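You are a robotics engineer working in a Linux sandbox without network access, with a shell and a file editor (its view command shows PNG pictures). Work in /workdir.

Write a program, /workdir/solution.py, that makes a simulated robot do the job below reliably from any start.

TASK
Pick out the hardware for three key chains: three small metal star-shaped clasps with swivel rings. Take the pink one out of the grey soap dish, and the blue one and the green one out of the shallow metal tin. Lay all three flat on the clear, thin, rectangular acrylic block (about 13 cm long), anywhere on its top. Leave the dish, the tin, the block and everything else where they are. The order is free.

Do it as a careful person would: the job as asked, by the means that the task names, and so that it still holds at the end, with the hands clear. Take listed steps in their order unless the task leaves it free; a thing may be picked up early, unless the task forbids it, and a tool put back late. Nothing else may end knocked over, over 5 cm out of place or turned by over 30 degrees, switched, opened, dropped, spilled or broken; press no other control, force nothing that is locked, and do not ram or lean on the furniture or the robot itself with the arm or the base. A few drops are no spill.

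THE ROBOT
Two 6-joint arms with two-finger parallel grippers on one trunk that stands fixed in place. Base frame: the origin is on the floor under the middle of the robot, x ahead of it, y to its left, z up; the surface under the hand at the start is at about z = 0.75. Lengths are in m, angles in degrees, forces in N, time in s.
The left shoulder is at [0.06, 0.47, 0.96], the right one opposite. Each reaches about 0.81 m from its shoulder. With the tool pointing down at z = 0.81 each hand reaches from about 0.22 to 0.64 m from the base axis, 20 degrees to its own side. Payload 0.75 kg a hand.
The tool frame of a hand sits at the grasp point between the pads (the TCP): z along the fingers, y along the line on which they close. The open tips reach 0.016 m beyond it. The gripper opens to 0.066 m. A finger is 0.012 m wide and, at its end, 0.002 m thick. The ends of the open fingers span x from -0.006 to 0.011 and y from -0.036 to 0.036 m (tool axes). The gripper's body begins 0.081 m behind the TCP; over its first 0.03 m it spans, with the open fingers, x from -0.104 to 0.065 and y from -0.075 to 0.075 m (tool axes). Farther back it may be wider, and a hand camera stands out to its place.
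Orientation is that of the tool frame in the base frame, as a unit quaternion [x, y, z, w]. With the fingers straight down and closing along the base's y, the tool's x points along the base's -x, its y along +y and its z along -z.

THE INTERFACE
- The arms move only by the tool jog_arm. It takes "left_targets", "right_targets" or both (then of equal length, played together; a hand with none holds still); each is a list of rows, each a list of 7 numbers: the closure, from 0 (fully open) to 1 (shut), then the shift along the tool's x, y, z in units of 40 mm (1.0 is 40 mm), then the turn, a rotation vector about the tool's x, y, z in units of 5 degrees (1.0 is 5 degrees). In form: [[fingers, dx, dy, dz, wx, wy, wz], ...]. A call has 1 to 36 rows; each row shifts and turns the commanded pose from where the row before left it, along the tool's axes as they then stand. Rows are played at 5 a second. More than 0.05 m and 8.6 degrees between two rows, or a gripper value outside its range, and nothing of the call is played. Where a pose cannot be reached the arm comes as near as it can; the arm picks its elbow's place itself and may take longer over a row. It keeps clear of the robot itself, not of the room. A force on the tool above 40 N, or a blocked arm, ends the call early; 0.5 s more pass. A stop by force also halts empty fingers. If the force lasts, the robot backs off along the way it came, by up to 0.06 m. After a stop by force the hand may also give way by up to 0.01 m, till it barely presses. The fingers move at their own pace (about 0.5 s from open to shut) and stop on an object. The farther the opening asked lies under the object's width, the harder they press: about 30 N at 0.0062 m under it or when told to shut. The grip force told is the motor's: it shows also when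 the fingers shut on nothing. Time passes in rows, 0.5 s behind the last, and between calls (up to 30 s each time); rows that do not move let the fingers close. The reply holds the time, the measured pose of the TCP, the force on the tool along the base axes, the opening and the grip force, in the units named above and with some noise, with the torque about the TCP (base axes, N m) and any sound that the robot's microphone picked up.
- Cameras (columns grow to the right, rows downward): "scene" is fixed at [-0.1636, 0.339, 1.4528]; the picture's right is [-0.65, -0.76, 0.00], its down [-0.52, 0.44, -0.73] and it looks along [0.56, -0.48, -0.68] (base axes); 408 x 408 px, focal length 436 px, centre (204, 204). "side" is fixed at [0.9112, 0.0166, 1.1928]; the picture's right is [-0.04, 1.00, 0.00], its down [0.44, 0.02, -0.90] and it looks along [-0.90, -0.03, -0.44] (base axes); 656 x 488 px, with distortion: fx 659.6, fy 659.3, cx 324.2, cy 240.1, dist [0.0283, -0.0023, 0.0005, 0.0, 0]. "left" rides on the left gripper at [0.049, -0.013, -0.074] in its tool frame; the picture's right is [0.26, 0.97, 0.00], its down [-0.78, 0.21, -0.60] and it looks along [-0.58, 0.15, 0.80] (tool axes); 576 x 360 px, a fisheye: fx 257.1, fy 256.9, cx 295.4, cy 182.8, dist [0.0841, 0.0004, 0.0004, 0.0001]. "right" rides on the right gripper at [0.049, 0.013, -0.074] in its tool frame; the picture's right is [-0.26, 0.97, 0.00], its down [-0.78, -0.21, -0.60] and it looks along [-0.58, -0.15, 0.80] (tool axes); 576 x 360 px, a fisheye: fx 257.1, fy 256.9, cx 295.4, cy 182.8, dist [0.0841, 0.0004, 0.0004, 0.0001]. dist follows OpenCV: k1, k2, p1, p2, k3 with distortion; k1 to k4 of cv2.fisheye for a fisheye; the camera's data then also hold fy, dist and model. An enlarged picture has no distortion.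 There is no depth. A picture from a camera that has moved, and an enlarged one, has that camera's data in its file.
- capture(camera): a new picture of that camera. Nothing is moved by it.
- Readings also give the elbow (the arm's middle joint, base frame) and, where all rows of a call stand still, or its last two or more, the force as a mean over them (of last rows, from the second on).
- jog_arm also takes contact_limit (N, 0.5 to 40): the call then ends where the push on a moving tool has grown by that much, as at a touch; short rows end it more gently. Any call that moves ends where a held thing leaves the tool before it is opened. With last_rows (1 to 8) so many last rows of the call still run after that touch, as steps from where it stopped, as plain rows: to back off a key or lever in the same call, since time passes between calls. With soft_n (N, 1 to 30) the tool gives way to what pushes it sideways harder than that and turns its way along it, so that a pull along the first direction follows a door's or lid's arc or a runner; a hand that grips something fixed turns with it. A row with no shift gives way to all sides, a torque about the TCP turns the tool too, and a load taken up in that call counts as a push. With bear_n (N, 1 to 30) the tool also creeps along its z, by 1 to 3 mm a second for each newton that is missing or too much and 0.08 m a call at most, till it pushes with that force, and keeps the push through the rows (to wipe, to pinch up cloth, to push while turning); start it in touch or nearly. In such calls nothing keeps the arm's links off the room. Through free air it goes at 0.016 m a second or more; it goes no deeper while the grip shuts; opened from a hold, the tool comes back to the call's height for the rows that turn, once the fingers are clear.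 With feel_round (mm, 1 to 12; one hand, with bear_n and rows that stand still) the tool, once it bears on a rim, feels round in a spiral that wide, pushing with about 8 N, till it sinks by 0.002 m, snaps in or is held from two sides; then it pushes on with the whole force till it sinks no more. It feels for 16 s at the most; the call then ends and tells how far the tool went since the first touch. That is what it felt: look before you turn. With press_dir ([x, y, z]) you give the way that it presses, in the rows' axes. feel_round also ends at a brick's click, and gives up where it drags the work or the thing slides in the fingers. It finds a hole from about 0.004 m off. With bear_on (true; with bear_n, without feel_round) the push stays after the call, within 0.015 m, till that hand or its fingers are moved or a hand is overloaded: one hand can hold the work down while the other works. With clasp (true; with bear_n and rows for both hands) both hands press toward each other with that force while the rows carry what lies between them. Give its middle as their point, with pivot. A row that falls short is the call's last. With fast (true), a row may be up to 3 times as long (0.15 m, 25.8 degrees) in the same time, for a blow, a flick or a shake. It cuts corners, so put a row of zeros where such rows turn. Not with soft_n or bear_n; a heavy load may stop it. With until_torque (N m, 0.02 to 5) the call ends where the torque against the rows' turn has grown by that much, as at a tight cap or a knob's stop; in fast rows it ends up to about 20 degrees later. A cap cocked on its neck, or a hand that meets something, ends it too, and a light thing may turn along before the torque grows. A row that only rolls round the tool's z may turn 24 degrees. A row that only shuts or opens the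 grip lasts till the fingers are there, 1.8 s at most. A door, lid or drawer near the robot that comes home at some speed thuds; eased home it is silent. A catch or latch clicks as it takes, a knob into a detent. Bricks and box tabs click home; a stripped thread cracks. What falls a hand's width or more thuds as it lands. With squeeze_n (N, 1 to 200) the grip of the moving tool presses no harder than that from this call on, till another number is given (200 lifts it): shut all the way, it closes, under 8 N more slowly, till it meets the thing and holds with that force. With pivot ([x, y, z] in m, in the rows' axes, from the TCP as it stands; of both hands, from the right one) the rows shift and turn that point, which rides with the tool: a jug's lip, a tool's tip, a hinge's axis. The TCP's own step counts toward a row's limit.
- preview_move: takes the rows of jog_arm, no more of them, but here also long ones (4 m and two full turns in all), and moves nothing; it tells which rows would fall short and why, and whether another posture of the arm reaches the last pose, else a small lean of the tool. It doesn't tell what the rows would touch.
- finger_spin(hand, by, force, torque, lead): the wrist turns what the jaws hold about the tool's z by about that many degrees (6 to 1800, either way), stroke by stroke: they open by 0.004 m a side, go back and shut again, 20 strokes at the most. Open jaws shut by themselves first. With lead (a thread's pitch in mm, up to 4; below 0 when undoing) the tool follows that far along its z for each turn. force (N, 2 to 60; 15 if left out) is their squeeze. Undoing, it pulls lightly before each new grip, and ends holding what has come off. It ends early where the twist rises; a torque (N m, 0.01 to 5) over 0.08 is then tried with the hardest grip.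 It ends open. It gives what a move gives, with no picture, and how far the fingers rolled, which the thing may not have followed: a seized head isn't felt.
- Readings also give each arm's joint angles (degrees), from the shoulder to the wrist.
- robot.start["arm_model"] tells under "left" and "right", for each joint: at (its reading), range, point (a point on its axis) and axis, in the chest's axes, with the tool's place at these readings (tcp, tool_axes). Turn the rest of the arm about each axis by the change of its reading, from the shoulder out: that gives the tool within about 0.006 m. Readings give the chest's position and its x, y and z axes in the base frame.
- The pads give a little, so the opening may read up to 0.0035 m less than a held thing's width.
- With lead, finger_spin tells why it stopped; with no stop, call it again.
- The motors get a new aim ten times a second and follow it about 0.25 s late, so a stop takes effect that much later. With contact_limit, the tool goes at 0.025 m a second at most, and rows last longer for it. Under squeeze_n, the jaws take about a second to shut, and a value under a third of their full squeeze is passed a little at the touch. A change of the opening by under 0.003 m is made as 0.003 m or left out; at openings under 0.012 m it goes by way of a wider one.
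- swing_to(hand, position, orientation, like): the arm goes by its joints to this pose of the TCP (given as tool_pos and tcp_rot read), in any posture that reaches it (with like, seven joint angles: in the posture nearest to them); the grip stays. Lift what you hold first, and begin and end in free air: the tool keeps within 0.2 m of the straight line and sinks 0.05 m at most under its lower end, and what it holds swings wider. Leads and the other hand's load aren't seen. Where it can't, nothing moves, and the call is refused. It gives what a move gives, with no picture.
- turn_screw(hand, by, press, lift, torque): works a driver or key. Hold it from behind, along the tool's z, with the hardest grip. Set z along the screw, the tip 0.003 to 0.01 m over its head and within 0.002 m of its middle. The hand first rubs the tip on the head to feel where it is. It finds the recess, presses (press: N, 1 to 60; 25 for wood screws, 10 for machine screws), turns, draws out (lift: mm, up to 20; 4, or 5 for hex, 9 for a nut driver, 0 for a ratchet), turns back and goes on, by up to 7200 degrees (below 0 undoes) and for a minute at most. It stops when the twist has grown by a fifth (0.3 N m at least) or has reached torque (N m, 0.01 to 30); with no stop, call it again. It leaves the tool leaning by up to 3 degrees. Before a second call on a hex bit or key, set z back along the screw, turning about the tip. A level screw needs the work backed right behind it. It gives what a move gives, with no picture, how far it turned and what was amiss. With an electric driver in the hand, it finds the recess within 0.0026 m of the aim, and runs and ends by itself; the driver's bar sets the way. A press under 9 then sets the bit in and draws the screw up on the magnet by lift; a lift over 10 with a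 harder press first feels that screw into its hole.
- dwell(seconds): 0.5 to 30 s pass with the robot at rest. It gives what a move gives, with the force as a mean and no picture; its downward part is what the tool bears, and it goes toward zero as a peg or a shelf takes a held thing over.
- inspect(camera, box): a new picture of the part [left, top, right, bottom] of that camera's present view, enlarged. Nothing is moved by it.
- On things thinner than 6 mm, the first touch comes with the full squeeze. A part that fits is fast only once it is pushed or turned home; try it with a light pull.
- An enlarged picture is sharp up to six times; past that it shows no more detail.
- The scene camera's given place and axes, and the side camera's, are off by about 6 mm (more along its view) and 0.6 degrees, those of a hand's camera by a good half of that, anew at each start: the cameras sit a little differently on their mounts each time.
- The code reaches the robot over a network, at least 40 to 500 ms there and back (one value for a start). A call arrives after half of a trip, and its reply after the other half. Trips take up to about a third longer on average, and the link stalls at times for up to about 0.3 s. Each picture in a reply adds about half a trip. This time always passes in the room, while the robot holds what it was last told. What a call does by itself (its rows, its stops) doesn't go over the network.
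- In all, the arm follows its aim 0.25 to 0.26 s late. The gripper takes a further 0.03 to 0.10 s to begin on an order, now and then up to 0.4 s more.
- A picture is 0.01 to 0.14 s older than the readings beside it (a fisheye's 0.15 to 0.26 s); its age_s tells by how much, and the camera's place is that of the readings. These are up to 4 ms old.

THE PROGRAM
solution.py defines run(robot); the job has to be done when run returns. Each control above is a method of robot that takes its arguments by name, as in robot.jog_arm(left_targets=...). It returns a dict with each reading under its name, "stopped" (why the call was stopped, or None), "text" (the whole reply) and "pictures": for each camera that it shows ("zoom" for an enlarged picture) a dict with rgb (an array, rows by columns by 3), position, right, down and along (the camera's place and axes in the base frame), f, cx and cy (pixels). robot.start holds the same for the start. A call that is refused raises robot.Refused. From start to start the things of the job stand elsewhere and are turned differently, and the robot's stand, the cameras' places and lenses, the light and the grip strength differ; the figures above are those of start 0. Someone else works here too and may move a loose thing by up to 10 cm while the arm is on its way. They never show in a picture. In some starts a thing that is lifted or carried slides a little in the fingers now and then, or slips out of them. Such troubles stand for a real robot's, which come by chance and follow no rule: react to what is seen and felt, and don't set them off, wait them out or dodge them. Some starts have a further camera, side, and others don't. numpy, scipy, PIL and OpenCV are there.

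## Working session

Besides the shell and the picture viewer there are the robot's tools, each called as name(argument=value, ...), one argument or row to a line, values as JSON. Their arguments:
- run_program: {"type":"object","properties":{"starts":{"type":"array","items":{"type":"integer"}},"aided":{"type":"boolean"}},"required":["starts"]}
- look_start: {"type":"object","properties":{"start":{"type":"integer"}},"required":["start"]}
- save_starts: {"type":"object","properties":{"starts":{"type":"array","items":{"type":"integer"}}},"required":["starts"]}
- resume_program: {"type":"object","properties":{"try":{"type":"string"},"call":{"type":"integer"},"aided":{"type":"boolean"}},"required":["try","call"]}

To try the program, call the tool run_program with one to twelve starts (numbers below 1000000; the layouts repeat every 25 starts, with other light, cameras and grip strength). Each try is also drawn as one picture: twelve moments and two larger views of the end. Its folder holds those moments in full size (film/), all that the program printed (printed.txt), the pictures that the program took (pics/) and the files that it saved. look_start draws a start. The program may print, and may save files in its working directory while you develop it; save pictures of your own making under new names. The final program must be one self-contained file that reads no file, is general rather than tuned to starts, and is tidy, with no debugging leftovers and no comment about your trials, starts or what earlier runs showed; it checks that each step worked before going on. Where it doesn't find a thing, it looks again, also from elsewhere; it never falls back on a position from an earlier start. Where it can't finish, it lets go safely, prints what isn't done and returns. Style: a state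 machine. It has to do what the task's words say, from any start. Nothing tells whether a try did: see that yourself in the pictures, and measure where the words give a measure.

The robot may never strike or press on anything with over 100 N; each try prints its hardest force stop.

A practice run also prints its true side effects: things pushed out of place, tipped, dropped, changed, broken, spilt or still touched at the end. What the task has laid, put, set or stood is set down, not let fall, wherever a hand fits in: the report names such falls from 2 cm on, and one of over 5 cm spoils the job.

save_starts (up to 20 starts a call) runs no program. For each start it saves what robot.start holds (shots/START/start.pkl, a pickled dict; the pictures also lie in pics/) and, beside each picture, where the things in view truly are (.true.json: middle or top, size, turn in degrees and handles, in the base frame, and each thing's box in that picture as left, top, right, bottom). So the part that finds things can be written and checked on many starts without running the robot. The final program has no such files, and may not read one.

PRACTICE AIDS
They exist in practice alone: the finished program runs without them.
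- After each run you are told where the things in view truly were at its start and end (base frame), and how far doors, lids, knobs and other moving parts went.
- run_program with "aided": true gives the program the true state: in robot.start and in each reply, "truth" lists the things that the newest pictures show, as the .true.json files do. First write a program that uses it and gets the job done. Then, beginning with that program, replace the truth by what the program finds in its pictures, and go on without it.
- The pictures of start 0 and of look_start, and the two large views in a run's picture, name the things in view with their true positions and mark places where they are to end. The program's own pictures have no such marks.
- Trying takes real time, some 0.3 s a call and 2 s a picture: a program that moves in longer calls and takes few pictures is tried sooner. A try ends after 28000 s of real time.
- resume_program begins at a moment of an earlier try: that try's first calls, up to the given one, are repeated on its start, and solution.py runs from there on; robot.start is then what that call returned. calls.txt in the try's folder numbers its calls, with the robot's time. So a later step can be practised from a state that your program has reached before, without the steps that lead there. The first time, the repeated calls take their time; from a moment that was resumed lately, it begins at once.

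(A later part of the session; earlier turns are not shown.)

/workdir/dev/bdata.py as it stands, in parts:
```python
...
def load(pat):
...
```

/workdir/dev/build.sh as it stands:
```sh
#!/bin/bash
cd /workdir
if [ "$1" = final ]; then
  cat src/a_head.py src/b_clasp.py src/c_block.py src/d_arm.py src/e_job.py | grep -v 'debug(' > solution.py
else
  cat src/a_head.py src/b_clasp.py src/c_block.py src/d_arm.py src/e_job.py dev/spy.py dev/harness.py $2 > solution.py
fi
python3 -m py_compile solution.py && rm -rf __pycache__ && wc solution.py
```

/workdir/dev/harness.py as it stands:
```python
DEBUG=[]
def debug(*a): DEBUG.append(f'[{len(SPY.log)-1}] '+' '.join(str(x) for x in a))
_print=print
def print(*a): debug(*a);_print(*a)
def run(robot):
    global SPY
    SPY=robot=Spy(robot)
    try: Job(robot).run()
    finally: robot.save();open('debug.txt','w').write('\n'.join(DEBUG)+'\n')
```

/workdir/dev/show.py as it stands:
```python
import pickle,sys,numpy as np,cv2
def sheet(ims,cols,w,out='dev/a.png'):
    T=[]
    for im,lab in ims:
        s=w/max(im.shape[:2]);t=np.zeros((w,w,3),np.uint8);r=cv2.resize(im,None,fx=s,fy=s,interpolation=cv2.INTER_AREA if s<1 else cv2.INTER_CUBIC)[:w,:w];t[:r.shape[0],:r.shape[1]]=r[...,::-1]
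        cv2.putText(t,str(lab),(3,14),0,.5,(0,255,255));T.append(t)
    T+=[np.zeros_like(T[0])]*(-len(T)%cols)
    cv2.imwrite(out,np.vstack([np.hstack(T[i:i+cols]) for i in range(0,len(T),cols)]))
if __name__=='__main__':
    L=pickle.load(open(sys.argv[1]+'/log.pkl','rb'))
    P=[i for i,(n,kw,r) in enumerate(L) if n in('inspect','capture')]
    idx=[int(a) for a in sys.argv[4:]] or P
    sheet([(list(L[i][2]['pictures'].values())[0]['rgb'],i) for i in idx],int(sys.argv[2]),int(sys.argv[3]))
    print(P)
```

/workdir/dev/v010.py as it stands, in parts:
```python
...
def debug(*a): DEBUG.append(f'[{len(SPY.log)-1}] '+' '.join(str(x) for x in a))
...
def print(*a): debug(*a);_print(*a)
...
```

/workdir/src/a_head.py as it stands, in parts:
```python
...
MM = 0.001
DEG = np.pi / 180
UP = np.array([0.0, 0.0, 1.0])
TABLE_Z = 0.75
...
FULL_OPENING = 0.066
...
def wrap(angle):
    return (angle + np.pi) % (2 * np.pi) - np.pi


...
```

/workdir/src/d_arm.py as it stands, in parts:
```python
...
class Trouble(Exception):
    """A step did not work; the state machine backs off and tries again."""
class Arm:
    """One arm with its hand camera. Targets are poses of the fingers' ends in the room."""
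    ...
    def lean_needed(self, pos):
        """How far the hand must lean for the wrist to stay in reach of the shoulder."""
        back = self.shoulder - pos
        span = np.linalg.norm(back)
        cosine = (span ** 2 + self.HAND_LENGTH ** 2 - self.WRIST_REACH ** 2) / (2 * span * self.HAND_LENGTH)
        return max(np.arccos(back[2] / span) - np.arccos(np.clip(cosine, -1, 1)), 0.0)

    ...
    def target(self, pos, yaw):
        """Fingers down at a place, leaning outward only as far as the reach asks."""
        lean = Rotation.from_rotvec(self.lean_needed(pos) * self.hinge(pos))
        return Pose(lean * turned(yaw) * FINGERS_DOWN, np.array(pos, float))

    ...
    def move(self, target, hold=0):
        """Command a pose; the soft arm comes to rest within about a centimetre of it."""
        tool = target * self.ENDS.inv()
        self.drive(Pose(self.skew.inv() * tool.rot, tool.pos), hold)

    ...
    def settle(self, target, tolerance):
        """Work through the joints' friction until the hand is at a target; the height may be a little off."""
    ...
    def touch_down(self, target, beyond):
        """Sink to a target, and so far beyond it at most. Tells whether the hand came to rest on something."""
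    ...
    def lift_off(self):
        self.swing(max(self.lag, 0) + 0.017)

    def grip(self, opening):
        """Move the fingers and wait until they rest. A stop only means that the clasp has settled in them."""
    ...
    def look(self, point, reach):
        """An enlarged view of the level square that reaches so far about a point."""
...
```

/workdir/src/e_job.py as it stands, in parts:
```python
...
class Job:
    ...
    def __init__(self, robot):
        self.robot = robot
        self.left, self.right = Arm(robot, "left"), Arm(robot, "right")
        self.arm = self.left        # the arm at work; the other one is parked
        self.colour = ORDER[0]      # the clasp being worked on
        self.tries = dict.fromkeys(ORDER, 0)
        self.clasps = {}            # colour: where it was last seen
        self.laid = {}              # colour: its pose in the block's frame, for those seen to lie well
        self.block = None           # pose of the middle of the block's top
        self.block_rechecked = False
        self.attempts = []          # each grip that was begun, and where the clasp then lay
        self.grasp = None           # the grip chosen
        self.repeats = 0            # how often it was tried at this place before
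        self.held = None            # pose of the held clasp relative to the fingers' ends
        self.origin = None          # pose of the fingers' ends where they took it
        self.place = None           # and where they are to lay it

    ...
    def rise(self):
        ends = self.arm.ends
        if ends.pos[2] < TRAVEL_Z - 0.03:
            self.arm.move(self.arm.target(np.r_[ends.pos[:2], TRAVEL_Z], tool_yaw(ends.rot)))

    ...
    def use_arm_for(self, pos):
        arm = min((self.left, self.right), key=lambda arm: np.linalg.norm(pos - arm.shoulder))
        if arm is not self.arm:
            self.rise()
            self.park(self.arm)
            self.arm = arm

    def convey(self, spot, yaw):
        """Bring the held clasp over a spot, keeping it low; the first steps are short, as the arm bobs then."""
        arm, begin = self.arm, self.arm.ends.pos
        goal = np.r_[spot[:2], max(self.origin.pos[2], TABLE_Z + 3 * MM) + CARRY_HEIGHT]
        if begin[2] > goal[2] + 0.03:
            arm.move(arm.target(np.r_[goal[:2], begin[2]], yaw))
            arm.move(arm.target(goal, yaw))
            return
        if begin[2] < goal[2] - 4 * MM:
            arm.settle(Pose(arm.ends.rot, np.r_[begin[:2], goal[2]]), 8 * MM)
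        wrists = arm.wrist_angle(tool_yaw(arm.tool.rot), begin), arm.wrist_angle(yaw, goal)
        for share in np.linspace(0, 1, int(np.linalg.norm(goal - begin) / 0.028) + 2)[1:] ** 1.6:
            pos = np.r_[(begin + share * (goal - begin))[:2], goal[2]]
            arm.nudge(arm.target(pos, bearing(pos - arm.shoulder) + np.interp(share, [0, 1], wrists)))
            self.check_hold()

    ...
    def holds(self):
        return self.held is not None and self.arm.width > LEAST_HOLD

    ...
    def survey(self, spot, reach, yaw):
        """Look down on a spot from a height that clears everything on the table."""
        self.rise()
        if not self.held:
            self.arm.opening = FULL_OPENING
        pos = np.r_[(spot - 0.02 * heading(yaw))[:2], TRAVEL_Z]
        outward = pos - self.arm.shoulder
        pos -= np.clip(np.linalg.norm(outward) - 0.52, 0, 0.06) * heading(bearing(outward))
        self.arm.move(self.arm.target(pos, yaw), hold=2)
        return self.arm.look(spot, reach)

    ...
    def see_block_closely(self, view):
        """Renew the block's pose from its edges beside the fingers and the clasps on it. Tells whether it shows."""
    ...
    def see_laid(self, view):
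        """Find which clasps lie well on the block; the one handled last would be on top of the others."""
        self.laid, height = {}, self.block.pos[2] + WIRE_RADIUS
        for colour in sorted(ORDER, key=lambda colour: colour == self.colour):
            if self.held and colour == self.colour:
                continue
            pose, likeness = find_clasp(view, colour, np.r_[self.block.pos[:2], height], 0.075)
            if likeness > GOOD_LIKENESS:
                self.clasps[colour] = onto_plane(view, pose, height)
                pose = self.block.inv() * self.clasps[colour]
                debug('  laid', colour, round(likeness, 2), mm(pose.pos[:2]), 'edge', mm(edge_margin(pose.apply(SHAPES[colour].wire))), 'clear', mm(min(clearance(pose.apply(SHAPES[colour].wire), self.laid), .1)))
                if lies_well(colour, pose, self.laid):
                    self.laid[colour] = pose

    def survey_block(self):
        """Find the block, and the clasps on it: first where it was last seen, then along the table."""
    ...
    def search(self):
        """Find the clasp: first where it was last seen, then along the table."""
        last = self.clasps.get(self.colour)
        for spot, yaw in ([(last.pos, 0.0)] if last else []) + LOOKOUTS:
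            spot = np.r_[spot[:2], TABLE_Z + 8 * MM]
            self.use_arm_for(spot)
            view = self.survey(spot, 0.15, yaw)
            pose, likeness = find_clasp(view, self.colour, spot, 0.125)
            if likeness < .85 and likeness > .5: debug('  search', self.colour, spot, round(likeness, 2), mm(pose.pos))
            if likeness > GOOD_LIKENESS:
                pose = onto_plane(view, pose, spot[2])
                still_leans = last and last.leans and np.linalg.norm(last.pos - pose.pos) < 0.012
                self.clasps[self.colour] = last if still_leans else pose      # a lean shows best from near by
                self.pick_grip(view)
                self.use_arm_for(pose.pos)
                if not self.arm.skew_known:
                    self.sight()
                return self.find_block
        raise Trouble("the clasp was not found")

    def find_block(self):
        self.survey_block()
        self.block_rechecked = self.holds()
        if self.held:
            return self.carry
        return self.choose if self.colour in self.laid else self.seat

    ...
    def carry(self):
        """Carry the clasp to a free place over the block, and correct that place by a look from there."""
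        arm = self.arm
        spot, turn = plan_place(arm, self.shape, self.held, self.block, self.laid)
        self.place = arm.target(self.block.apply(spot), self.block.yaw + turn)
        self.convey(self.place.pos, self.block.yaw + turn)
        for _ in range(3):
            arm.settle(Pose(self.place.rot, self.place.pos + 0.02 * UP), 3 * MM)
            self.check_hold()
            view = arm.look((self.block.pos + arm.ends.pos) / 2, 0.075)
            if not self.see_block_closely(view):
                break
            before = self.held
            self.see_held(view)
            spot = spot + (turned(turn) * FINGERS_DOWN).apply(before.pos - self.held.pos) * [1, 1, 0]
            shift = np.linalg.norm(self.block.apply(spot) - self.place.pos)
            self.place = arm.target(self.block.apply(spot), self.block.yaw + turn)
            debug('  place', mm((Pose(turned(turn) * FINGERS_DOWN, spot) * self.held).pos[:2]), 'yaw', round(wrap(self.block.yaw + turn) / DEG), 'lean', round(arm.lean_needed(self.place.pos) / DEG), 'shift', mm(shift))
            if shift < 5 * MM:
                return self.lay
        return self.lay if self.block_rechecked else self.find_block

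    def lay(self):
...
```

```bash
cd /workdir; grep -h 'dropped\|faked' runs/020*/debug.txt | cut -c1-120; echo; grep -v ' laid\| search pink\| search blue' runs/020_start133/debug.txt | cut -c1-125 | awk -F'[][]' '$2<=760' | grep -v 'wide' | head -90
```

```text
[57] dropped blue 0.33 [([0.352, 0.083, 0.766], 0)]
[115] faked [  6.8 -64.3   0. ] -10 43
[196] dropped green 0.51 [([0.35, 0.101, 0.756], 0)]
[244] dropped green 0.13 [([0.348, 0.066, 0.752], 0)]
[279] faked [25.2 32.1  0. ] 18 70
[366] dropped pink 0.16 [([0.337, -0.191, 0.763], 23)]
[448] dropped pink 0.08 [([0.338, -0.17, 0.776], 0)]
[492] faked [  5.1 -66.3   0. ] 23 77
[69] dropped blue 0.43 [([0.353, 0.066, 0.752], 178)]
[138] faked [ 8.7 -7.1  0. ] -3 9
[213] dropped green 0.54 [([0.318, 0.067, 0.752], 0)]
[345] dropped pink 0.2 [([0.329, -0.173, 0.776], 0)]
[383] dropped pink 0.04 [([0.33, -0.154, 0.752], 178)]
[415] faked [  1.5 -42.5   0. ] -23 -12
[538] faked [ -0.9 -38.9   0. ] -13 -1
[71] dropped blue 0.54 [([0.375, 0.032, 0.766], 0)]
[208] dropped green 0.66 [([0.378, 0.038, 0.762], 34), ([0.333, 0.044, 0.752], 178)]
[254] faked [ 14.2 -33.1   0. ] -13 -17
[374] dropped pink 0.18 [([0.399, -0.205, 0.752], 178)]
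[463] faked [  3.3 -25.8   0. ] 13 8
[56] dropped blue 0.36 [([0.353, 0.059, 0.752], 178)]
[87] faked [  8.5 -68.6   0. ] -7 -55
[177] dropped green 0.61 [([0.313, 0.069, 0.752], 0)]
[218] faked [-1.4 27.7  0. ] 22 -25
[307] dropped pink 0.22 [([0.337, -0.196, 0.761], 13)]
[347] dropped pink 0.25 []
[378] faked [ 27.2 -39.9   0. ] -12 -57

[4] fingers left [-0.8  1.9 -0.3] 0.82 0
[8] fingers right [ 3.9 -1.6  0.6] 0.61 -20
[10] pick blue [415.3 104.6] 55  [0.12 0.32 0.97] -> 0
[21] search, blue clasp: the clasp is not where it was
[24] pick blue [392.7 107.9] 2  [0.31 0.43 0.7 ] -> 0
[60] grip blue skew [-1.   1.   2.9] yaw -161 miss [-0.5 -0.1  0.4] True
[64]   held 0.0185 0.89 [ 3.   0.4 -0.1] [ 2. -1.] 11
[71] dropped blue 0.54 [([0.375, 0.032, 0.766], 0)]
[74] pick blue [373.3  40. ] 37  [0.67 0.63 0.84] -> 1
[95] grip blue skew [-1.6  0.6  3.2] yaw -163 miss [ 0.2 -2.5  2.3] True
[95] seat, blue clasp: something keeps the fingers from coming down
[99] pick blue [374.8  37.5] 37  [0.69 1.14 0.85] -> 0
[128] grip blue skew [-1.7  1.1  1.9] yaw -130 miss [-0.1 -0.5 10.2] True
[128] seat, blue clasp: something keeps the fingers from coming down
[132] pick blue [373.   36.8] 36  [1.2  1.15 0.87] -> 2
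[155] grip blue skew [-2.   0.5  2.5] yaw -54 miss [ 2.6  0.1 -3.2] False
[165] grip blue skew [-2.   0.5  2.5] yaw -54 miss [ 1.1 -0.1 10. ] True
[165] seat, blue clasp: something keeps the fingers from coming down
[169] pick green [419.2 146.8] -60  [0.28 0.41 0.49 0.71] -> 0
[195] grip green skew [-1.8  0.5  2.4] yaw -115 miss [ 0.2  0.9 -1.9] True
[199]   held 0.0254 0.85 [-0.4 -0.2 -2.1] [ 3. -0.] 1
[208] dropped green 0.66 [([0.378, 0.038, 0.762], 34), ([0.333, 0.044, 0.752], 178)]
[211] pick green [333.7  47.4] -111 down [0.57 0.67 0.71 0.84] -> 0
[234] grip green skew [-2.1  0.4  2.9] yaw -57 miss [ 2.7 -0.5  0.8] True
[250] grip green skew [-2.1  0.4  2.9] yaw -58 miss [-1.4  1.  -1.5] True
[254]   held 0.0254 0.82 [-1.4  0.2 -2.1] [-2. -1.] 1
[254] faked [ 14.2 -33.1   0. ] -13 -17
[263]   hover [ 7.  5. 11. 12.] [ 4.4 -9.7] 1 []
[282]   hover [  0.  37. -12. 182.] [ 0.9 -1.1] 0 []
[282]   held 0.0247 0.86 [-4.9 -0.3 -1.9] [-2. -1.] 10
[282]   place [-30.6   5.7] yaw -88 lean 0 shift 2.5
[290] lay, green clasp: the left arm was stopped: stopped in row 1 (left hand): the held thing left the tool; the commanded p
[297]   hover [  0.  23.  -1. 174.] [-0.1 -1. ] 0 []
[297]   held 0.0175 0.82 [-13.   -0.7  -2. ] [-2.  1.] 27
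[297]   place [-30.2   6.8] yaw -82 lean 0 shift 6.7
[300]   hover [  0.  14.  -3. 166.] [0. 0.] 0 []
[300]   held 0.0175 0.82 [-13.1  -0.6  -1.8] [-3.  1.] 27
[300]   place [-30.2   6.8] yaw -82 lean 0 shift 0.1
[327] pick pink [ 390.1 -270.1] -63  [0.4  0.65 0.69 1.42] -> 0
[364] grip pink skew [ 0.2 -0.3 -2. ] yaw -119 miss [ 0.8  0.7 -1.5] True
[368]   held 0.0182 0.89 [ 9.4 -0.8 -2. ] [0. 2.] 25
[374] dropped pink 0.18 [([0.399, -0.205, 0.752], 178)]
[377] pick pink [ 396.1 -205.2] -4 down [0.76 1.   1.02 1.18] -> 0
[400] grip pink skew [ 0.3 -1.  -2.2] yaw 49 miss [ 1.2 -1.2  2.5] True
[400] seat, pink clasp: something keeps the fingers from coming down
[404] pick pink [ 399.3 -204.6] -4 down [1.28 1.02 1.03 1.19] -> 1
[428] grip pink skew [ 0.4 -0.7 -2.3] yaw 121 miss [1.  2.8 2.5] True
[428] seat, pink clasp: something keeps the fingers from coming down
[432] pick pink [ 397.5 -204.4] -4 down [1.24 1.48 0.99 1.15] -> 2
[459] grip pink skew [ 0.5 -0.3 -2.7] yaw -167 miss [-0.7  0.9 -0.6] True
[463]   held 0.0257 0.95 [ 0.5  0.  -1. ] [-2.  0.] 2
[463] faked [  3.3 -25.8   0. ] 13 8
[474]   hover [ 0. 33.  8. -2.] [-3. -0.] -7 []
[478] find_block, pink clasp: the right arm was stopped: stopped in row 5 (right hand): the held thing left the tool; the com
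[483] pick blue [377.9  36.7] 25  [1.32 1.56 1.74] -> 0
[505] grip blue skew [-1.9 -0.2  2. ] yaw 46 miss [-1.2  1.2  6.4] True
[505] seat, blue clasp: something keeps the fingers from coming down
[509] pick blue [380.5  42.5] 24  [2.01 1.71 1.79] -> 1
[531] grip blue skew [-1.6  0.1  3.1] yaw 10 miss [1.  3.5 2.3] True
[531] seat, blue clasp: something keeps the fingers from coming down
[535] pick blue [380.9  41.6] 27  [1.96 2.17 1.83] -> 2
[566] grip blue skew [-1.5  0.2  2.9] yaw -65 miss [ 0.4 -0.8  8.4] True
[566] seat, blue clasp: something keeps the fingers from coming down
[611] search, pink clasp: the clasp was not found
[655] search, pink clasp: the clasp was not found
[699] search, pink clasp: the clasp was not found
[702] pick blue [379.1  41.3] 25  [1.92 2.17 2.36] -> 0
[724] grip blue skew [-1.4  0.9  2.2] yaw -131 miss [0.6 0.4 6.2] True
[724] seat, blue clasp: something keeps the fingers from coming down
[728] pick blue [379.7  40.4] 24  [2.61 2.39 2.42] -> 1
[754] grip blue skew [-1.3  0.8  2.9] yaw -169 miss [-0.2 -0.9 -2.8] False
```

```bash
cd /workdir; python3 - <<'E'
s=open('src/e_job.py').read()
def rep(a,b):
    global s
    assert s.count(a)==1,a
    s=s.replace(a,b)
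rep('''        self.block_rechecked = False
''','''        self.block_missed = False   # it did not show under the clasp that was last carried there
''')
rep('''        if begin[2] > goal[2] + 0.03:
            arm.move(arm.target(np.r_[goal[:2], begin[2]], yaw))
            arm.move(arm.target(goal, yaw))
            return
''','')
rep('''        if not self.held:
            self.arm.opening = FULL_OPENING
''','''        self.arm.opening = FULL_OPENING
''')
rep('''            if self.held and colour == self.colour:
                continue
''','')
rep('''        self.block_rechecked = self.holds()
        if self.held:
            return self.carry
''','')
rep('''        """Carry the clasp to a free place over the block, and correct that place by a look from there."""
''','''        """Carry the clasp to a free place over the block, and correct that place by a look from there.

        If the block does not show there, the clasp is put back while the block is looked for anew.
        """
''')
rep('''            if not self.see_block_closely(view):
                break
''','''            self.block_missed = not self.see_block_closely(view) and not self.block_missed
            if self.block_missed:
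                return self.put_back
''')
rep('''            if shift < 5 * MM:
                return self.lay
        return self.lay if self.block_rechecked else self.find_block
''','''            if shift < 5 * MM:
                break
        return self.lay
''')
rep('''        raise Trouble("the clasp was not found")
''','''        self.tries[self.colour] += 2
        raise Trouble("the clasp was not found")
''')
open('src/e_job.py','w').write(s)
E
grep -h -A4 faked runs/020_start{76,104,127}/debug.txt | grep 'faked\|hover' | cut -c1-110; grep -h ' laid' runs/020_start{76,104,127}/debug.txt | awk '{print $3,$(NF-2),$NF}' | sort | uniq -c | sort -k3 -n | head -8
```

```text
[87] faked [  8.5 -68.6   0. ] -7 -55
[98]   hover [-3.  0.  2.  6.] [-4.3 -1.2] 7 []
[109]   hover [ 55.  56. 148.   0.] [2.1 0.6] 0 []
[218] faked [-1.4 27.7  0. ] 22 -25
[225]   hover [ 0. 10. 15. 17.] [ 0.5 -7.6] 6 []
[234]   hover [ 37.  14.  39. 171.] [-0.7  0.7] 0 []
[378] faked [ 27.2 -39.9   0. ] -12 -57
[384]   hover [-1. 30.  5. 37.] [0.6 2.8] 0 []
[115] faked [  6.8 -64.3   0. ] -10 43
[127]   hover [-5. -2. -3. 40.] [0. 0.] 4 []
[138]   hover [11. 45. 68. 58.] [4.8 1.4] 0 []
[279] faked [25.2 32.1  0. ] 18 70
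[289]   hover [21.  0.  2.  6.] [-0.4  2.2] 3 []
[492] faked [  5.1 -66.3   0. ] 23 77
[138] faked [ 8.7 -7.1  0. ] -3 9
[146]   hover [  0.  62. 117.  69.] [-7.6  7.7] 2 []
[150]   hover [ 0. 57. 97. 92.] [0. 0.] 0 []
[415] faked [  1.5 -42.5   0. ] -23 -12
[424]   hover [-0. 33. -0. -6.] [-2.7  2.4] 4 []
[538] faked [ -0.9 -38.9   0. ] -13 -1
[546]   hover [ 0.  5. -3. 28.] [ 2.8 -5.1] -1 []
      1 green -54.6 23.8
      1 green -53.5 22.5
      1 green -45.6 15.6
      1 green -43.2 14.4
      2 blue -42.4 100.0
      1 green -42.1 14.2
      1 green -41.8 14.2
      1 green -41.6 14.1
```

```bash
cd /workdir; python3 - <<'E'
import pickle,json,glob
for n in range(12):
    T={}
    for f in glob.glob(f'shots/{n}/pics/*.true.json'):
        J=json.load(open(f));J=J if isinstance(J,list) else J.get('things',J)
        for t in J:
            if t['name'] in('acrylic block','small baking tin') and 'centre' in t: T[t['name']]=(t['centre'][:2],t['yaw'])
    print(n,T)
E
grep -H ' place' runs/01[0-9]*/debug.txt runs/020*/debug.txt | awk '{for(i=1;i<=NF;i++) if($i=="lean") print $(i+1), $1}' | sort -rn | head -8 | cut -c1-60
```

```text
0 {'small baking tin': ([0.37, 0.17], -90.0)}
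1 {'small baking tin': ([0.37, 0.17], -90.0)}
2 {'small baking tin': ([0.37, 0.17], -90.0)}
3 {'small baking tin': ([0.37, 0.17], -90.0)}
4 {'acrylic block': ([0.296, -0.032], 54.0)}
5 {'small baking tin': ([0.32, 0.22], -90.0)}
6 {'small baking tin': ([0.37, 0.17], -90.0)}
7 {'acrylic block': ([0.257, -0.009], -72.0), 'small baking tin': ([0.32, 0.22], -90.0)}
8 {'small baking tin': ([0.42, 0.12], -90.0)}
9 {'small baking tin': ([0.37, 0.17], -90.0)}
10 {'small baking tin': ([0.37, 0.17], -90.0)}
11 {'small baking tin': ([0.37, 0.17], -90.0)}
6 runs/019_start160/debug.txt:[83]
6 runs/019_start160/debug.txt:[77]
5 runs/011_start10/debug.txt:[72]
5 runs/011_start10/debug.txt:[65]
2 runs/019_start58/debug.txt:[71]
2 runs/010_start8/debug.txt:[65]
0 runs/020_start76/debug.txt:[395]
0 runs/020_start76/debug.txt:[234]
```

```bash
cd /workdir; python3 - <<'E'
import pickle,json,glob
for n in range(12):
    T={}
    for f in glob.glob(f'shots/{n}/pics/*.true.json'):
        J=json.load(open(f));J=J if isinstance(J,list) else J.get('things',J)
        for t in J:
            if t['name'] in('acrylic block',): T[t['name']]=((t.get('centre') or t['top'])[:2],t['yaw'])
    print(n,*T.values())
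exec(open('src/a_head.py').read()+open('src/d_arm.py').read())
class R: start=pickle.load(open('shots/0/start.pkl','rb'))
a=Arm(R,'left');print(a.shoulder)
for x in(.3,.36,.4):print(x,[round(a.lean_needed(np.array([x,y,.759]))/DEG) for y in(-.05,-.08,-.1,-.135,-.17)])
E
```

```text
0 ([0.301, -0.06], -87.0)
1 ([0.303, -0.031], -47.0)
2 ([0.295, -0.004], 11.0)
3 ([0.29, -0.023], 56.0)
4 ([0.296, -0.032], 54.0)
5 ([0.238, -0.034], 92.0)
6 ([0.298, -0.006], 79.0)
7 ([0.257, -0.009], -72.0)
8 ([0.359, -0.029], -5.0)
9 ([0.286, -0.017], 86.0)
10 ([0.303, -0.079], 93.0)
11 ([0.298, -0.029], -164.0)
[0.0601 0.47   0.96  ]
0.3 [0, 6, 11, 20, 29]
0.36 [6, 13, 18, 27, 37]
0.4 [12, 19, 23, 33, 43]
```

```bash
cd /workdir; cat > dev/far.py <<'E'

# first carries the block to the far right, where the left arm must lean
_Job=Job
class Job(_Job):
    def set_up(s):
        nxt=super().set_up();arm=s.right;s.use_arm_for(np.array([.35,-.2,.76]))
        s.survey_block();b=s.block;yaw=wrap(2*b.yaw)/2
        k=int(abs(s.robot.start['left_tool_pos'][0])*1e4)
        goal=np.array(GOALS[k%len(GOALS)]);debug('goal',goal)
        arm.move(arm.target(b.pos+.05*UP,yaw));s.see_block_closely(arm.look(b.pos,.075));b=s.block
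        arm.settle(arm.target(b.pos+.015*UP,yaw),2*MM);arm.touch_down(arm.target(np.r_[b.pos[:2],TABLE_Z],yaw),.004)
        arm.grip(0);debug('block width',arm.width);arm.lift_off()
        for t in(.3,.6,1): arm.settle(arm.target(np.r_[b.pos[:2]+t*(goal[:2]-b.pos[:2]),TABLE_Z+.02],yaw+t*(goal[2]*DEG-yaw)),4*MM)
        arm.touch_down(arm.target(np.r_[goal[:2],TABLE_Z],goal[2]*DEG),.01);arm.grip(FULL_OPENING);arm.lift_off();s.rise();s.block=None
        return nxt
GOALS=[(.357,-.135,-88),(.357,-.13,-70),(.357,-.12,-45)]
E
dev/build.sh dev dev/far.py; python3 - <<'E'
import pickle
for n in(58,83,108,133,158): print(n,int(abs(pickle.load(open(f'/workdir/shots/{n}/start.pkl','rb'))['left_tool_pos'][0])*1e4)%3)
E
```

```text
 1140  6374 54665 solution.py
58 2
83 0
108 2
133 1
158 1
```

run_program(
  starts=[83,108,158],
  aided=true,
)

```text
start 83: the program ran to its end; ended at 598 s after 348 calls; force stops 0; side effects: acrylic block was pushed out of place; picture: runs/021_start83/film.png
truly, at the start (base frame, m): star key clasp middle [0.388, -0.269, 0.761], turned -95.0 degrees; acrylic block top [0.359, -0.029, 0.759], turned -5.0 degrees; star key clasp middle [0.421, 0.096, 0.756], turned -90.0 degrees; star key clasp middle [0.42, 0.146, 0.756], turned -90.0 degrees; pink clasp gate middle [0.38, -0.276, 0.762], turned to -0.0 degrees (shut 0.0, open 28.0); soap dish middle [0.39, -0.27, 0.762], turned 0.0 degrees; clay cat charm middle [0.46, -0.19, 0.757], turned -90.0 degrees; pink swivel ring middle [0.398, -0.292, 0.761], turned to 2.8 degrees (shut 0.0, open 360.0); yellow swivel ring middle [0.455, -0.167, 0.752], turned to -0.0 degrees (shut -100.0, open 100.0); thick paintbrush middle [0.531, -0.083, 0.845], turned 124.0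 degrees; bear key charm middle [0.446, -0.117, 0.754], turned -90.0 degrees; medium paintbrush middle [0.537, -0.068, 0.832], turned 127.0 degrees; blue clasp gate middle [0.415, 0.101, 0.756], turned to -0.0 degrees (shut 0.0, open 28.0); green clasp gate middle [0.413, 0.137, 0.756], turned to -0.0 degrees (shut 0.0, open 28.0); blue swivel ring middle [0.427, 0.108, 0.756], turned to -0.0 degrees (shut 0.0, open 360.0); thin paintbrush middle [0.535, -0.057, 0.826], turned 154.0 degrees
truly, at the end (base frame, m): star key clasp middle [0.346, -0.163, 0.761], turned -72.0 degrees; acrylic block top [0.351, -0.13, 0.759], turned -90.0 degrees; star key clasp middle [0.356, -0.136, 0.761], turned -135.0 degrees; star key clasp middle [0.351, -0.087, 0.761], turned -72.0 degrees; unpainted bear middle [0.371, 0.36, 0.754], turned -75.0 degrees; unpainted bear middle [0.351, 0.43, 0.754], turned -110.0 degrees; soap dish middle [0.389, -0.27, 0.762], turned 0.0 degrees; unpainted heart middle [0.434, 0.4, 0.754], turned -80.0 degrees; unpainted heart middle [0.449, 0.465, 0.754], turned -125.0 degrees; acrylic clay roller middle [0.41, 0.543, 0.762], turned -87.0 degrees; pink swivel ring middle [0.364, -0.181, 0.761], turned to 2.8 degrees (shut 0.0, open 360.0); pink clasp gate middle [0.341, -0.173, 0.761], turned to -0.0 degrees (shut 0.0, open 28.0); clay cat charm middle [0.46, -0.19, 0.757], turned -90.0 degrees; charm clasp middle [0.457, -0.187, 0.752], turned to 0.0 degrees (shut 0.0, open 360.0); blue swivel ring middle [0.369, -0.131, 0.761], turned to 0.3 degrees (shut 0.0, open 360.0); blue clasp gate middle [0.356, -0.128, 0.761], turned to -0.0 degrees (shut 0.0, open 28.0)
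truly, parts that move: pink clasp gate turns from 0 (shut) to 28 (open) degrees: -0 at the start, -0 to -0 on the way, -0 at the end; pink swivel ring turns from 0 (shut) to 360 (open) degrees: 2.8 at the start, 2.8 to 2.8 on the way, 2.8 at the end; yellow swivel ring turns from -100 (shut) to 100 (open) degrees: -0 at the start, -0 to -0 on the way, -0 at the end; blue clasp gate turns from 0 (shut) to 28 (open) degrees: -0 at the start, -0 to 3 on the way, -0 at the end; green clasp gate turns from 0 (shut) to 28 (open) degrees: -0 at the start, -0 to -0 on the way, -0 at the end; blue swivel ring turns from 0 (shut) to 360 (open) degrees: -0 at the start, -0.1 to 0.3 on the way, 0.3 at the end; green swivel ring turns from 0 (shut) to 360 (open) degrees: 0 at the start, 0 to 0 on the way, 0 at the end; chain link turns from -100 (shut) to 100 (open) degrees: -0 at the start, -0 to -0 on the way, -0 at the end
find_block, blue clasp: the block was not found
find_block, blue clasp: the block was not found
find_block, blue clasp: the block was not found
check, green clasp: the left arm was stopped: it cannot get there
check, blue clasp: the left arm was stopped: it cannot get there
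All three clasps lie on the block.

start 108: the program ran to its end; ended at 359 s after 276 calls; force stops 0; side effects: acrylic block was pushed out of place; picture: runs/021_start108/film.png
truly, at the start (base frame, m): star key clasp middle [0.388, -0.269, 0.761], turned -95.0 degrees; acrylic block top [0.359, -0.029, 0.759], turned -5.0 degrees; star key clasp middle [0.421, 0.096, 0.756], turned -90.0 degrees; star key clasp middle [0.42, 0.146, 0.756], turned -90.0 degrees; blue clasp gate middle [0.415, 0.101, 0.756], turned to -0.0 degrees (shut 0.0, open 28.0); green clasp gate middle [0.413, 0.137, 0.756], turned to -0.0 degrees (shut 0.0, open 28.0); blue swivel ring middle [0.427, 0.108, 0.756], turned to -0.0 degrees (shut 0.0, open 360.0); green swivel ring middle [0.433, 0.123, 0.756], turned to 0.0 degrees (shut 0.0, open 360.0); small baking tin middle [0.42, 0.12, 0.757], turned -90.0 degrees; clay cat charm middle [0.46, -0.19, 0.757], turned -90.0 degrees; pink swivel ring middle [0.398, -0.292, 0.761], turned to 2.8 degrees (shut 0.0, open 360.0); pink clasp gate middle [0.38, -0.276, 0.762], turned to -0.0 degrees (shut 0.0, open 28.0); soap dish middle [0.39, -0.27, 0.762], turned 0.0 degrees; thick paintbrush middle [0.531, -0.083, 0.845], turned 124.0 degrees; yellow swivel ring middle [0.455, -0.167, 0.752], turned to -0.0 degrees (shut -100.0, open 100.0); medium paintbrush middle [0.537, -0.068, 0.832], turned 127.0 degrees
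truly, at the end (base frame, m): star key clasp middle [0.372, -0.146, 0.761], turned -27.0 degrees; acrylic block top [0.355, -0.114, 0.759], turned -47.0 degrees; star key clasp middle [0.36, -0.119, 0.761], turned -95.0 degrees; star key clasp middle [0.333, -0.082, 0.761], turned -113.0 degrees; unpainted bear middle [0.371, 0.36, 0.754], turned -75.0 degrees; unpainted bear middle [0.351, 0.43, 0.754], turned -110.0 degrees; soap dish middle [0.388, -0.269, 0.762], turned 0.0 degrees; unpainted heart middle [0.434, 0.4, 0.754], turned -80.0 degrees; unpainted heart middle [0.449, 0.465, 0.754], turned -125.0 degrees; acrylic clay roller middle [0.41, 0.543, 0.762], turned -87.0 degrees; pink clasp gate middle [0.376, -0.156, 0.761], turned to -0.0 degrees (shut 0.0, open 28.0); clay cat charm middle [0.46, -0.19, 0.757], turned -90.0 degrees; pink swivel ring middle [0.397, -0.145, 0.761], turned to 2.8 degrees (shut 0.0, open 360.0); charm clasp middle [0.457, -0.187, 0.752], turned to 0.0 degrees (shut 0.0, open 360.0); silicone clay shaper middle [0.56, 0.405, 0.753], turned 7.0 degrees; yellow swivel ring middle [0.455, -0.167, 0.752], turned to -0.0 degrees (shut -100.0, open 100.0)
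truly, parts that move: blue clasp gate turns from 0 (shut) to 28 (open) degrees: -0 at the start, -0 to 3.1 on the way, -0 at the end; green clasp gate turns from 0 (shut) to 28 (open) degrees: -0 at the start, -0 to -0 on the way, -0 at the end; blue swivel ring turns from 0 (shut) to 360 (open) degrees: -0 at the start, -0 to 0.1 on the way, 0.1 at the end; green swivel ring turns from 0 (shut) to 360 (open) degrees: 0 at the start, 0 to 0 on the way, -0 at the end; pink swivel ring turns from 0 (shut) to 360 (open) degrees: 2.8 at the start, 2.8 to 2.8 on the way, 2.8 at the end; pink clasp gate turns from 0 (shut) to 28 (open) degrees: -0 at the start, -0 to -0 on the way, -0 at the end; yellow swivel ring turns from -100 (shut) to 100 (open) degrees: -0 at the start, -0 to -0 on the way, -0 at the end; case lid turns from 0 (shut) to 136 (open) degrees: 136.2 at the start, 136.2 to 136.2 on the way, 136.2 at the end
check, blue clasp: the left arm was stopped: it cannot get there
check, green clasp: the left arm was stopped: it cannot get there
All three clasps lie on the block.

start 158: the program ran to its end; ended at 349 s after 277 calls; force stops 0; side effects: acrylic block was pushed out of place; picture: runs/021_start158/film.png
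truly, at the start (base frame, m): star key clasp middle [0.388, -0.269, 0.761], turned -95.0 degrees; acrylic block top [0.359, -0.029, 0.759], turned -5.0 degrees; star key clasp middle [0.421, 0.096, 0.756], turned -90.0 degrees; star key clasp middle [0.42, 0.146, 0.756], turned -90.0 degrees; blue swivel ring middle [0.427, 0.108, 0.756], turned to -0.0 degrees (shut 0.0, open 360.0); small baking tin middle [0.42, 0.12, 0.757], turned -90.0 degrees; green swivel ring middle [0.433, 0.123, 0.756], turned to 0.0 degrees (shut 0.0, open 360.0); thick paintbrush middle [0.531, -0.083, 0.845], turned 124.0 degrees; acrylic block middle [0.359, -0.029, 0.754], turned -5.0 degrees; medium paintbrush middle [0.537, -0.068, 0.832], turned 127.0 degrees; thin paintbrush middle [0.535, -0.057, 0.826], turned 154.0 degrees; bear key charm middle [0.446, -0.117, 0.754], turned -90.0 degrees; paper rinse cup middle [0.519, -0.059, 0.806], turned -90.0 degrees; yellow swivel ring middle [0.455, -0.167, 0.752], turned to -0.0 degrees (shut -100.0, open 100.0); clay star bead middle [0.462, -0.063, 0.754], turned -90.0 degrees; clay cat charm middle [0.46, -0.19, 0.757], turned -90.0 degrees
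truly, at the end (base frame, m): star key clasp middle [0.36, -0.154, 0.761], turned -52.0 degrees; acrylic block top [0.352, -0.121, 0.759], turned -72.0 degrees; star key clasp middle [0.349, -0.128, 0.761], turned -134.0 degrees; star key clasp middle [0.347, -0.076, 0.761], turned -104.0 degrees; unpainted bear middle [0.371, 0.36, 0.754], turned -75.0 degrees; unpainted bear middle [0.351, 0.43, 0.754], turned -110.0 degrees; soap dish middle [0.388, -0.269, 0.762], turned 0.0 degrees; unpainted heart middle [0.434, 0.4, 0.754], turned -80.0 degrees; unpainted heart middle [0.449, 0.465, 0.754], turned -125.0 degrees; acrylic clay roller middle [0.41, 0.543, 0.762], turned -87.0 degrees; pink clasp gate middle [0.36, -0.165, 0.761], turned to -0.0 degrees (shut 0.0, open 28.0); pink swivel ring middle [0.384, -0.165, 0.761], turned to 2.8 degrees (shut 0.0, open 360.0); clay cat charm middle [0.46, -0.19, 0.757], turned -90.0 degrees; charm clasp middle [0.457, -0.187, 0.752], turned to 0.0 degrees (shut 0.0, open 360.0); blue swivel ring middle [0.363, -0.123, 0.761], turned to 0.3 degrees (shut 0.0, open 360.0); blue clasp gate middle [0.349, -0.12, 0.761], turned to -0.0 degrees (shut 0.0, open 28.0)
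truly, parts that move: blue swivel ring turns from 0 (shut) to 360 (open) degrees: -0 at the start, -0 to 0.3 on the way, 0.3 at the end; green swivel ring turns from 0 (shut) to 360 (open) degrees: 0 at the start, 0 to 0 on the way, 0 at the end; yellow swivel ring turns from -100 (shut) to 100 (open) degrees: -0 at the start, -0 to -0 on the way, -0 at the end; pink clasp gate turns from 0 (shut) to 28 (open) degrees: -0 at the start, -0 to -0 on the way, -0 at the end; pink swivel ring turns from 0 (shut) to 360 (open) degrees: 2.8 at the start, 2.8 to 2.8 on the way, 2.8 at the end; blue clasp gate turns from 0 (shut) to 28 (open) degrees: -0 at the start, -0 to 3.2 on the way, -0 at the end; charm clasp turns from 0 (shut) to 360 (open) degrees: 0 at the start, 0 to 0 on the way, 0 at the end; green clasp gate turns from 0 (shut) to 28 (open) degrees: -0 at the start, -0 to -0 on the way, -0 at the end
check, blue clasp: the left arm was stopped: it cannot get there
check, green clasp: the left arm was stopped: it cannot get there
All three clasps lie on the block.
```

```bash
cd /workdir; grep -v ' laid' runs/021_start83/debug.txt | cut -c1-110 | awk -F'[][]' '$2<=90 || $2>=150' | head -64; python3 - <<'E'
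import pickle,re
for n in(83,108):
  L=pickle.load(open(f'runs/021_start{n}/log.pkl','rb'))
  for i,(nm,kw,r) in enumerate(L):
    if nm=='jog_arm' and('out of reach' in r['text'] or 'would meet' in r['text']): print(n,i,len(kw['left_targets']),L[i-1][2].get('left_tool_pos'),r['left_tool_pos'],r['left_joint angles'],[x for x in r['text'].split('\n') if 'reach' in x or 'meet' in x])
E
```

```text
[4] fingers left [ 3.1 -3.4 -3.9] 0.9 0
[8] fingers right [ 5.4 -0.2 -0.2] 0.63 -20
[11]   wide [354.4 -31.8 759. ] -3 [  0.  59. 143. 111.]
[13]   wide [353.4 -31.8 759. ] -3 [  0.  65. 146.  83.]
[14] goal [  0.357  -0.135 -88.   ]
[16]   hover [  0.  63. 171. 148.] [ 3.  -0.2] 0 []
[29] block width 0.048
[61] pick blue [416.6 102.7] 55  [0.35 0.46 0.73] -> 0
[75]   wide [ 361.7 -122.3  759. ] 87 [  5.   5.  56. 112.]
[77]   wide [ 360. -103.  759.] -90 [  4.   3. 107. 121.]
[79]   wide [ 360. -109.  759.] -90 [ -2.  14. 122. 130.]
[81]   wide [366.2  82.3 759. ] -87 [ 0. 39. 65.  0.]
[83]   wide [466.7 145.6 759. ] 6 [ 0. 68. 13.  8.]
[85]   wide [368.4  79.4 759. ] -87 [ 0. 47. 76. -1.]
[87]   wide [349.8 470.6 759. ] 87 [ 3. 59. 22. 29.]
[89]   wide [391.3 413.6 759. ] -21 [44. 19.  8. 77.]
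[167] grip green skew [-1.5  0.1  2.8] yaw -114 miss [-1.3  0.5 -1.2] True
[171]   held 0.0252 0.87 [-2.8  0.1 -2. ] [2. 0.] -5
[185]   hover [52. -0. 71. 34.] [-4.   1.1] 0 []
[185]   held 0.0252 0.87 [-3.1  0.1 -1.6] [3. 1.] -4
[185]   place [-43.7  -6. ] yaw -103 lean 13 shift 4.1
[201] check, green clasp: the left arm was stopped: it cannot get there
[204] pick green [355.  -87.9] -44  [0.28 0.98 0.57 1.11] -> 0
[218]   wide [ 354.  -131.9  759. ] -90 [ 54.  59. 148. 112.]
[225] pick pink [ 389.  -269.2] -65  [0.47 0.68 0.74 1.45] -> 0
[227]   wide [ 354.  -132.9  759. ] -90 [ 53.  58. 144. 106.]
[251] grip pink skew [ 0.2 -0.5 -1.6] yaw -119 miss [-1.2 -0.9 -1.2] True
[255]   held 0.0252 0.87 [-0.9 -0.2 -2.5] [2. 0.] 0
[265]   hover [ 0. 31. 96. 71.] [-1. -2.] 0 [[-0.3, -0.2]]
[265]   held 0.0252 0.86 [-1.  -0.1 -2.2] [1. 0.] 0
[265]   place [33.9 -5.8] yaw -95 lean 0 shift 2.5
[280]   wide [ 349.8 -135.2  759. ] -90 [ 54.  38. 149. 122.]
[284] pick blue [428.2  95.8] 59  [0.19 0.38 0.64] -> 0
[286]   wide [ 357.8 -125.2  759. ] -90 [ 64.  43. 102. 103.]
[309] grip blue skew [-1.5  0.1  2.3] yaw -107 miss [-0.8  1.5 -0.2] True
[313]   held 0.0194 0.96 [-0.8  0.1 -0.5] [3. 1.] 1
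[327]   hover [ 64.  -1.   4. 111.] [-4. -3.] 0 [[1.4, -0.3]]
[327]   held 0.0192 0.95 [-1.1  0.  -0.4] [3. 1.] 1
[327]   place [-1.6 -2.2] yaw -156 lean 24 shift 4.0
[341] check, blue clasp: the left arm was stopped: it cannot get there
[344] pick blue [ 356.  -129.6] 8  [0.72 1.   0.71] -> 2
[346]   wide [ 349.2 -133.5  759. ] -90 [ 51.  36. 148.  96.]
[348] All three clasps lie on the block.
83 201 19 [0.3482, -0.0818, 0.9636] [0.3373, -0.0754, 0.9866] [64.3, 56.0, 0.0, 14.1, -3.7, 96.1, -9.0] ['left hand out of reach, approached as far as the arm can: row 6 (row 6: the arm is stretched; short by 0.001 m and 3.0 degrees)']
83 341 28 [0.3481, -0.119, 0.9581] [0.3426, -0.1103, 0.987] [67.4, 56.1, 0.0, 16.6, -10.9, 84.7, -65.2] ['left hand out of reach, approached as far as the arm can: row 5 (row 5: the arm is stretched; short by 0.001 m and 3.0 degrees)']
108 125 22 [0.3524, -0.1096, 0.9574] [0.3438, -0.0949, 0.988] [66.0, 55.9, 0.0, 15.5, -8.6, 89.3, -27.0] ['left hand out of reach, approached as far as the arm can: row 6 (row 6: the arm is stretched; short by 0.002 m and 5.0 degrees)']
108 207 23 [0.325, -0.0747, 0.9609] [0.3229, -0.0667, 0.9825] [65.6, 56.1, 0.0, 14.1, -5.0, 100.2, -39.7] ['left hand out of reach, approached as far as the arm can: row 6 (row 6: the arm is stretched; short by 0.001 m and 3.0 degrees)']
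```

```bash
cd /workdir; python3 dev/show.py runs/021_start83 3 460 75 79 218 > /dev/null; python3 - <<'E'
import pickle
L=pickle.load(open(f'runs/021_start83/log.pkl','rb'))
for i in range(198,204):
    nm,kw,r=L[i];print(i,nm,len(kw.get('left_targets',[])),r.get('left_tool_pos'),r.get('left_tcp_rot'),r.get('left_joint angles'))
print(L[0][2]['arm_model']['left']['range'])
E
```

```text
198 jog_arm 2 [0.3514, -0.0854, 0.7776] [0.793, 0.6, -0.015, 0.105] [62.4, 62.8, 0.0, 40.9, -0.3, 64.2, -43.4]
199 jog_arm 2 [0.3492, -0.0823, 0.7966] [0.794, 0.601, -0.015, 0.095] [62.4, 61.1, 0.0, 40.6, -0.1, 67.3, -43.4]
200 jog_arm 7 [0.3482, -0.0818, 0.9636] [0.783, 0.598, -0.027, 0.168] [62.5, 45.7, 0.0, 39.6, -0.3, 75.2, -42.9]
201 jog_arm 19 [0.3373, -0.0754, 0.9866] [0.586, 0.801, -0.028, 0.121] [64.3, 56.0, 0.0, 14.1, -3.7, 96.1, -9.0]
202 jog_arm 21 [0.3032, 0.3774, 0.9825] [0.024, 1.0, 0.004, -0.001] [21.2, -16.3, 0.0, 122.3, -0.5, 74.4, 18.6]
203 jog_arm 0 [0.3024, 0.3777, 0.9821] [0.023, 1.0, 0.005, -0.003] [21.2, -16.4, 0.0, 122.4, -0.5, 74.4, 18.6]
[[-175.0, 175.0], [-104.0, 70.0], [0.0, 0.0], [2.0, 178.0], [-175.0, 175.0], [-105.0, 126.0], [-175.0, 175.0]]
```

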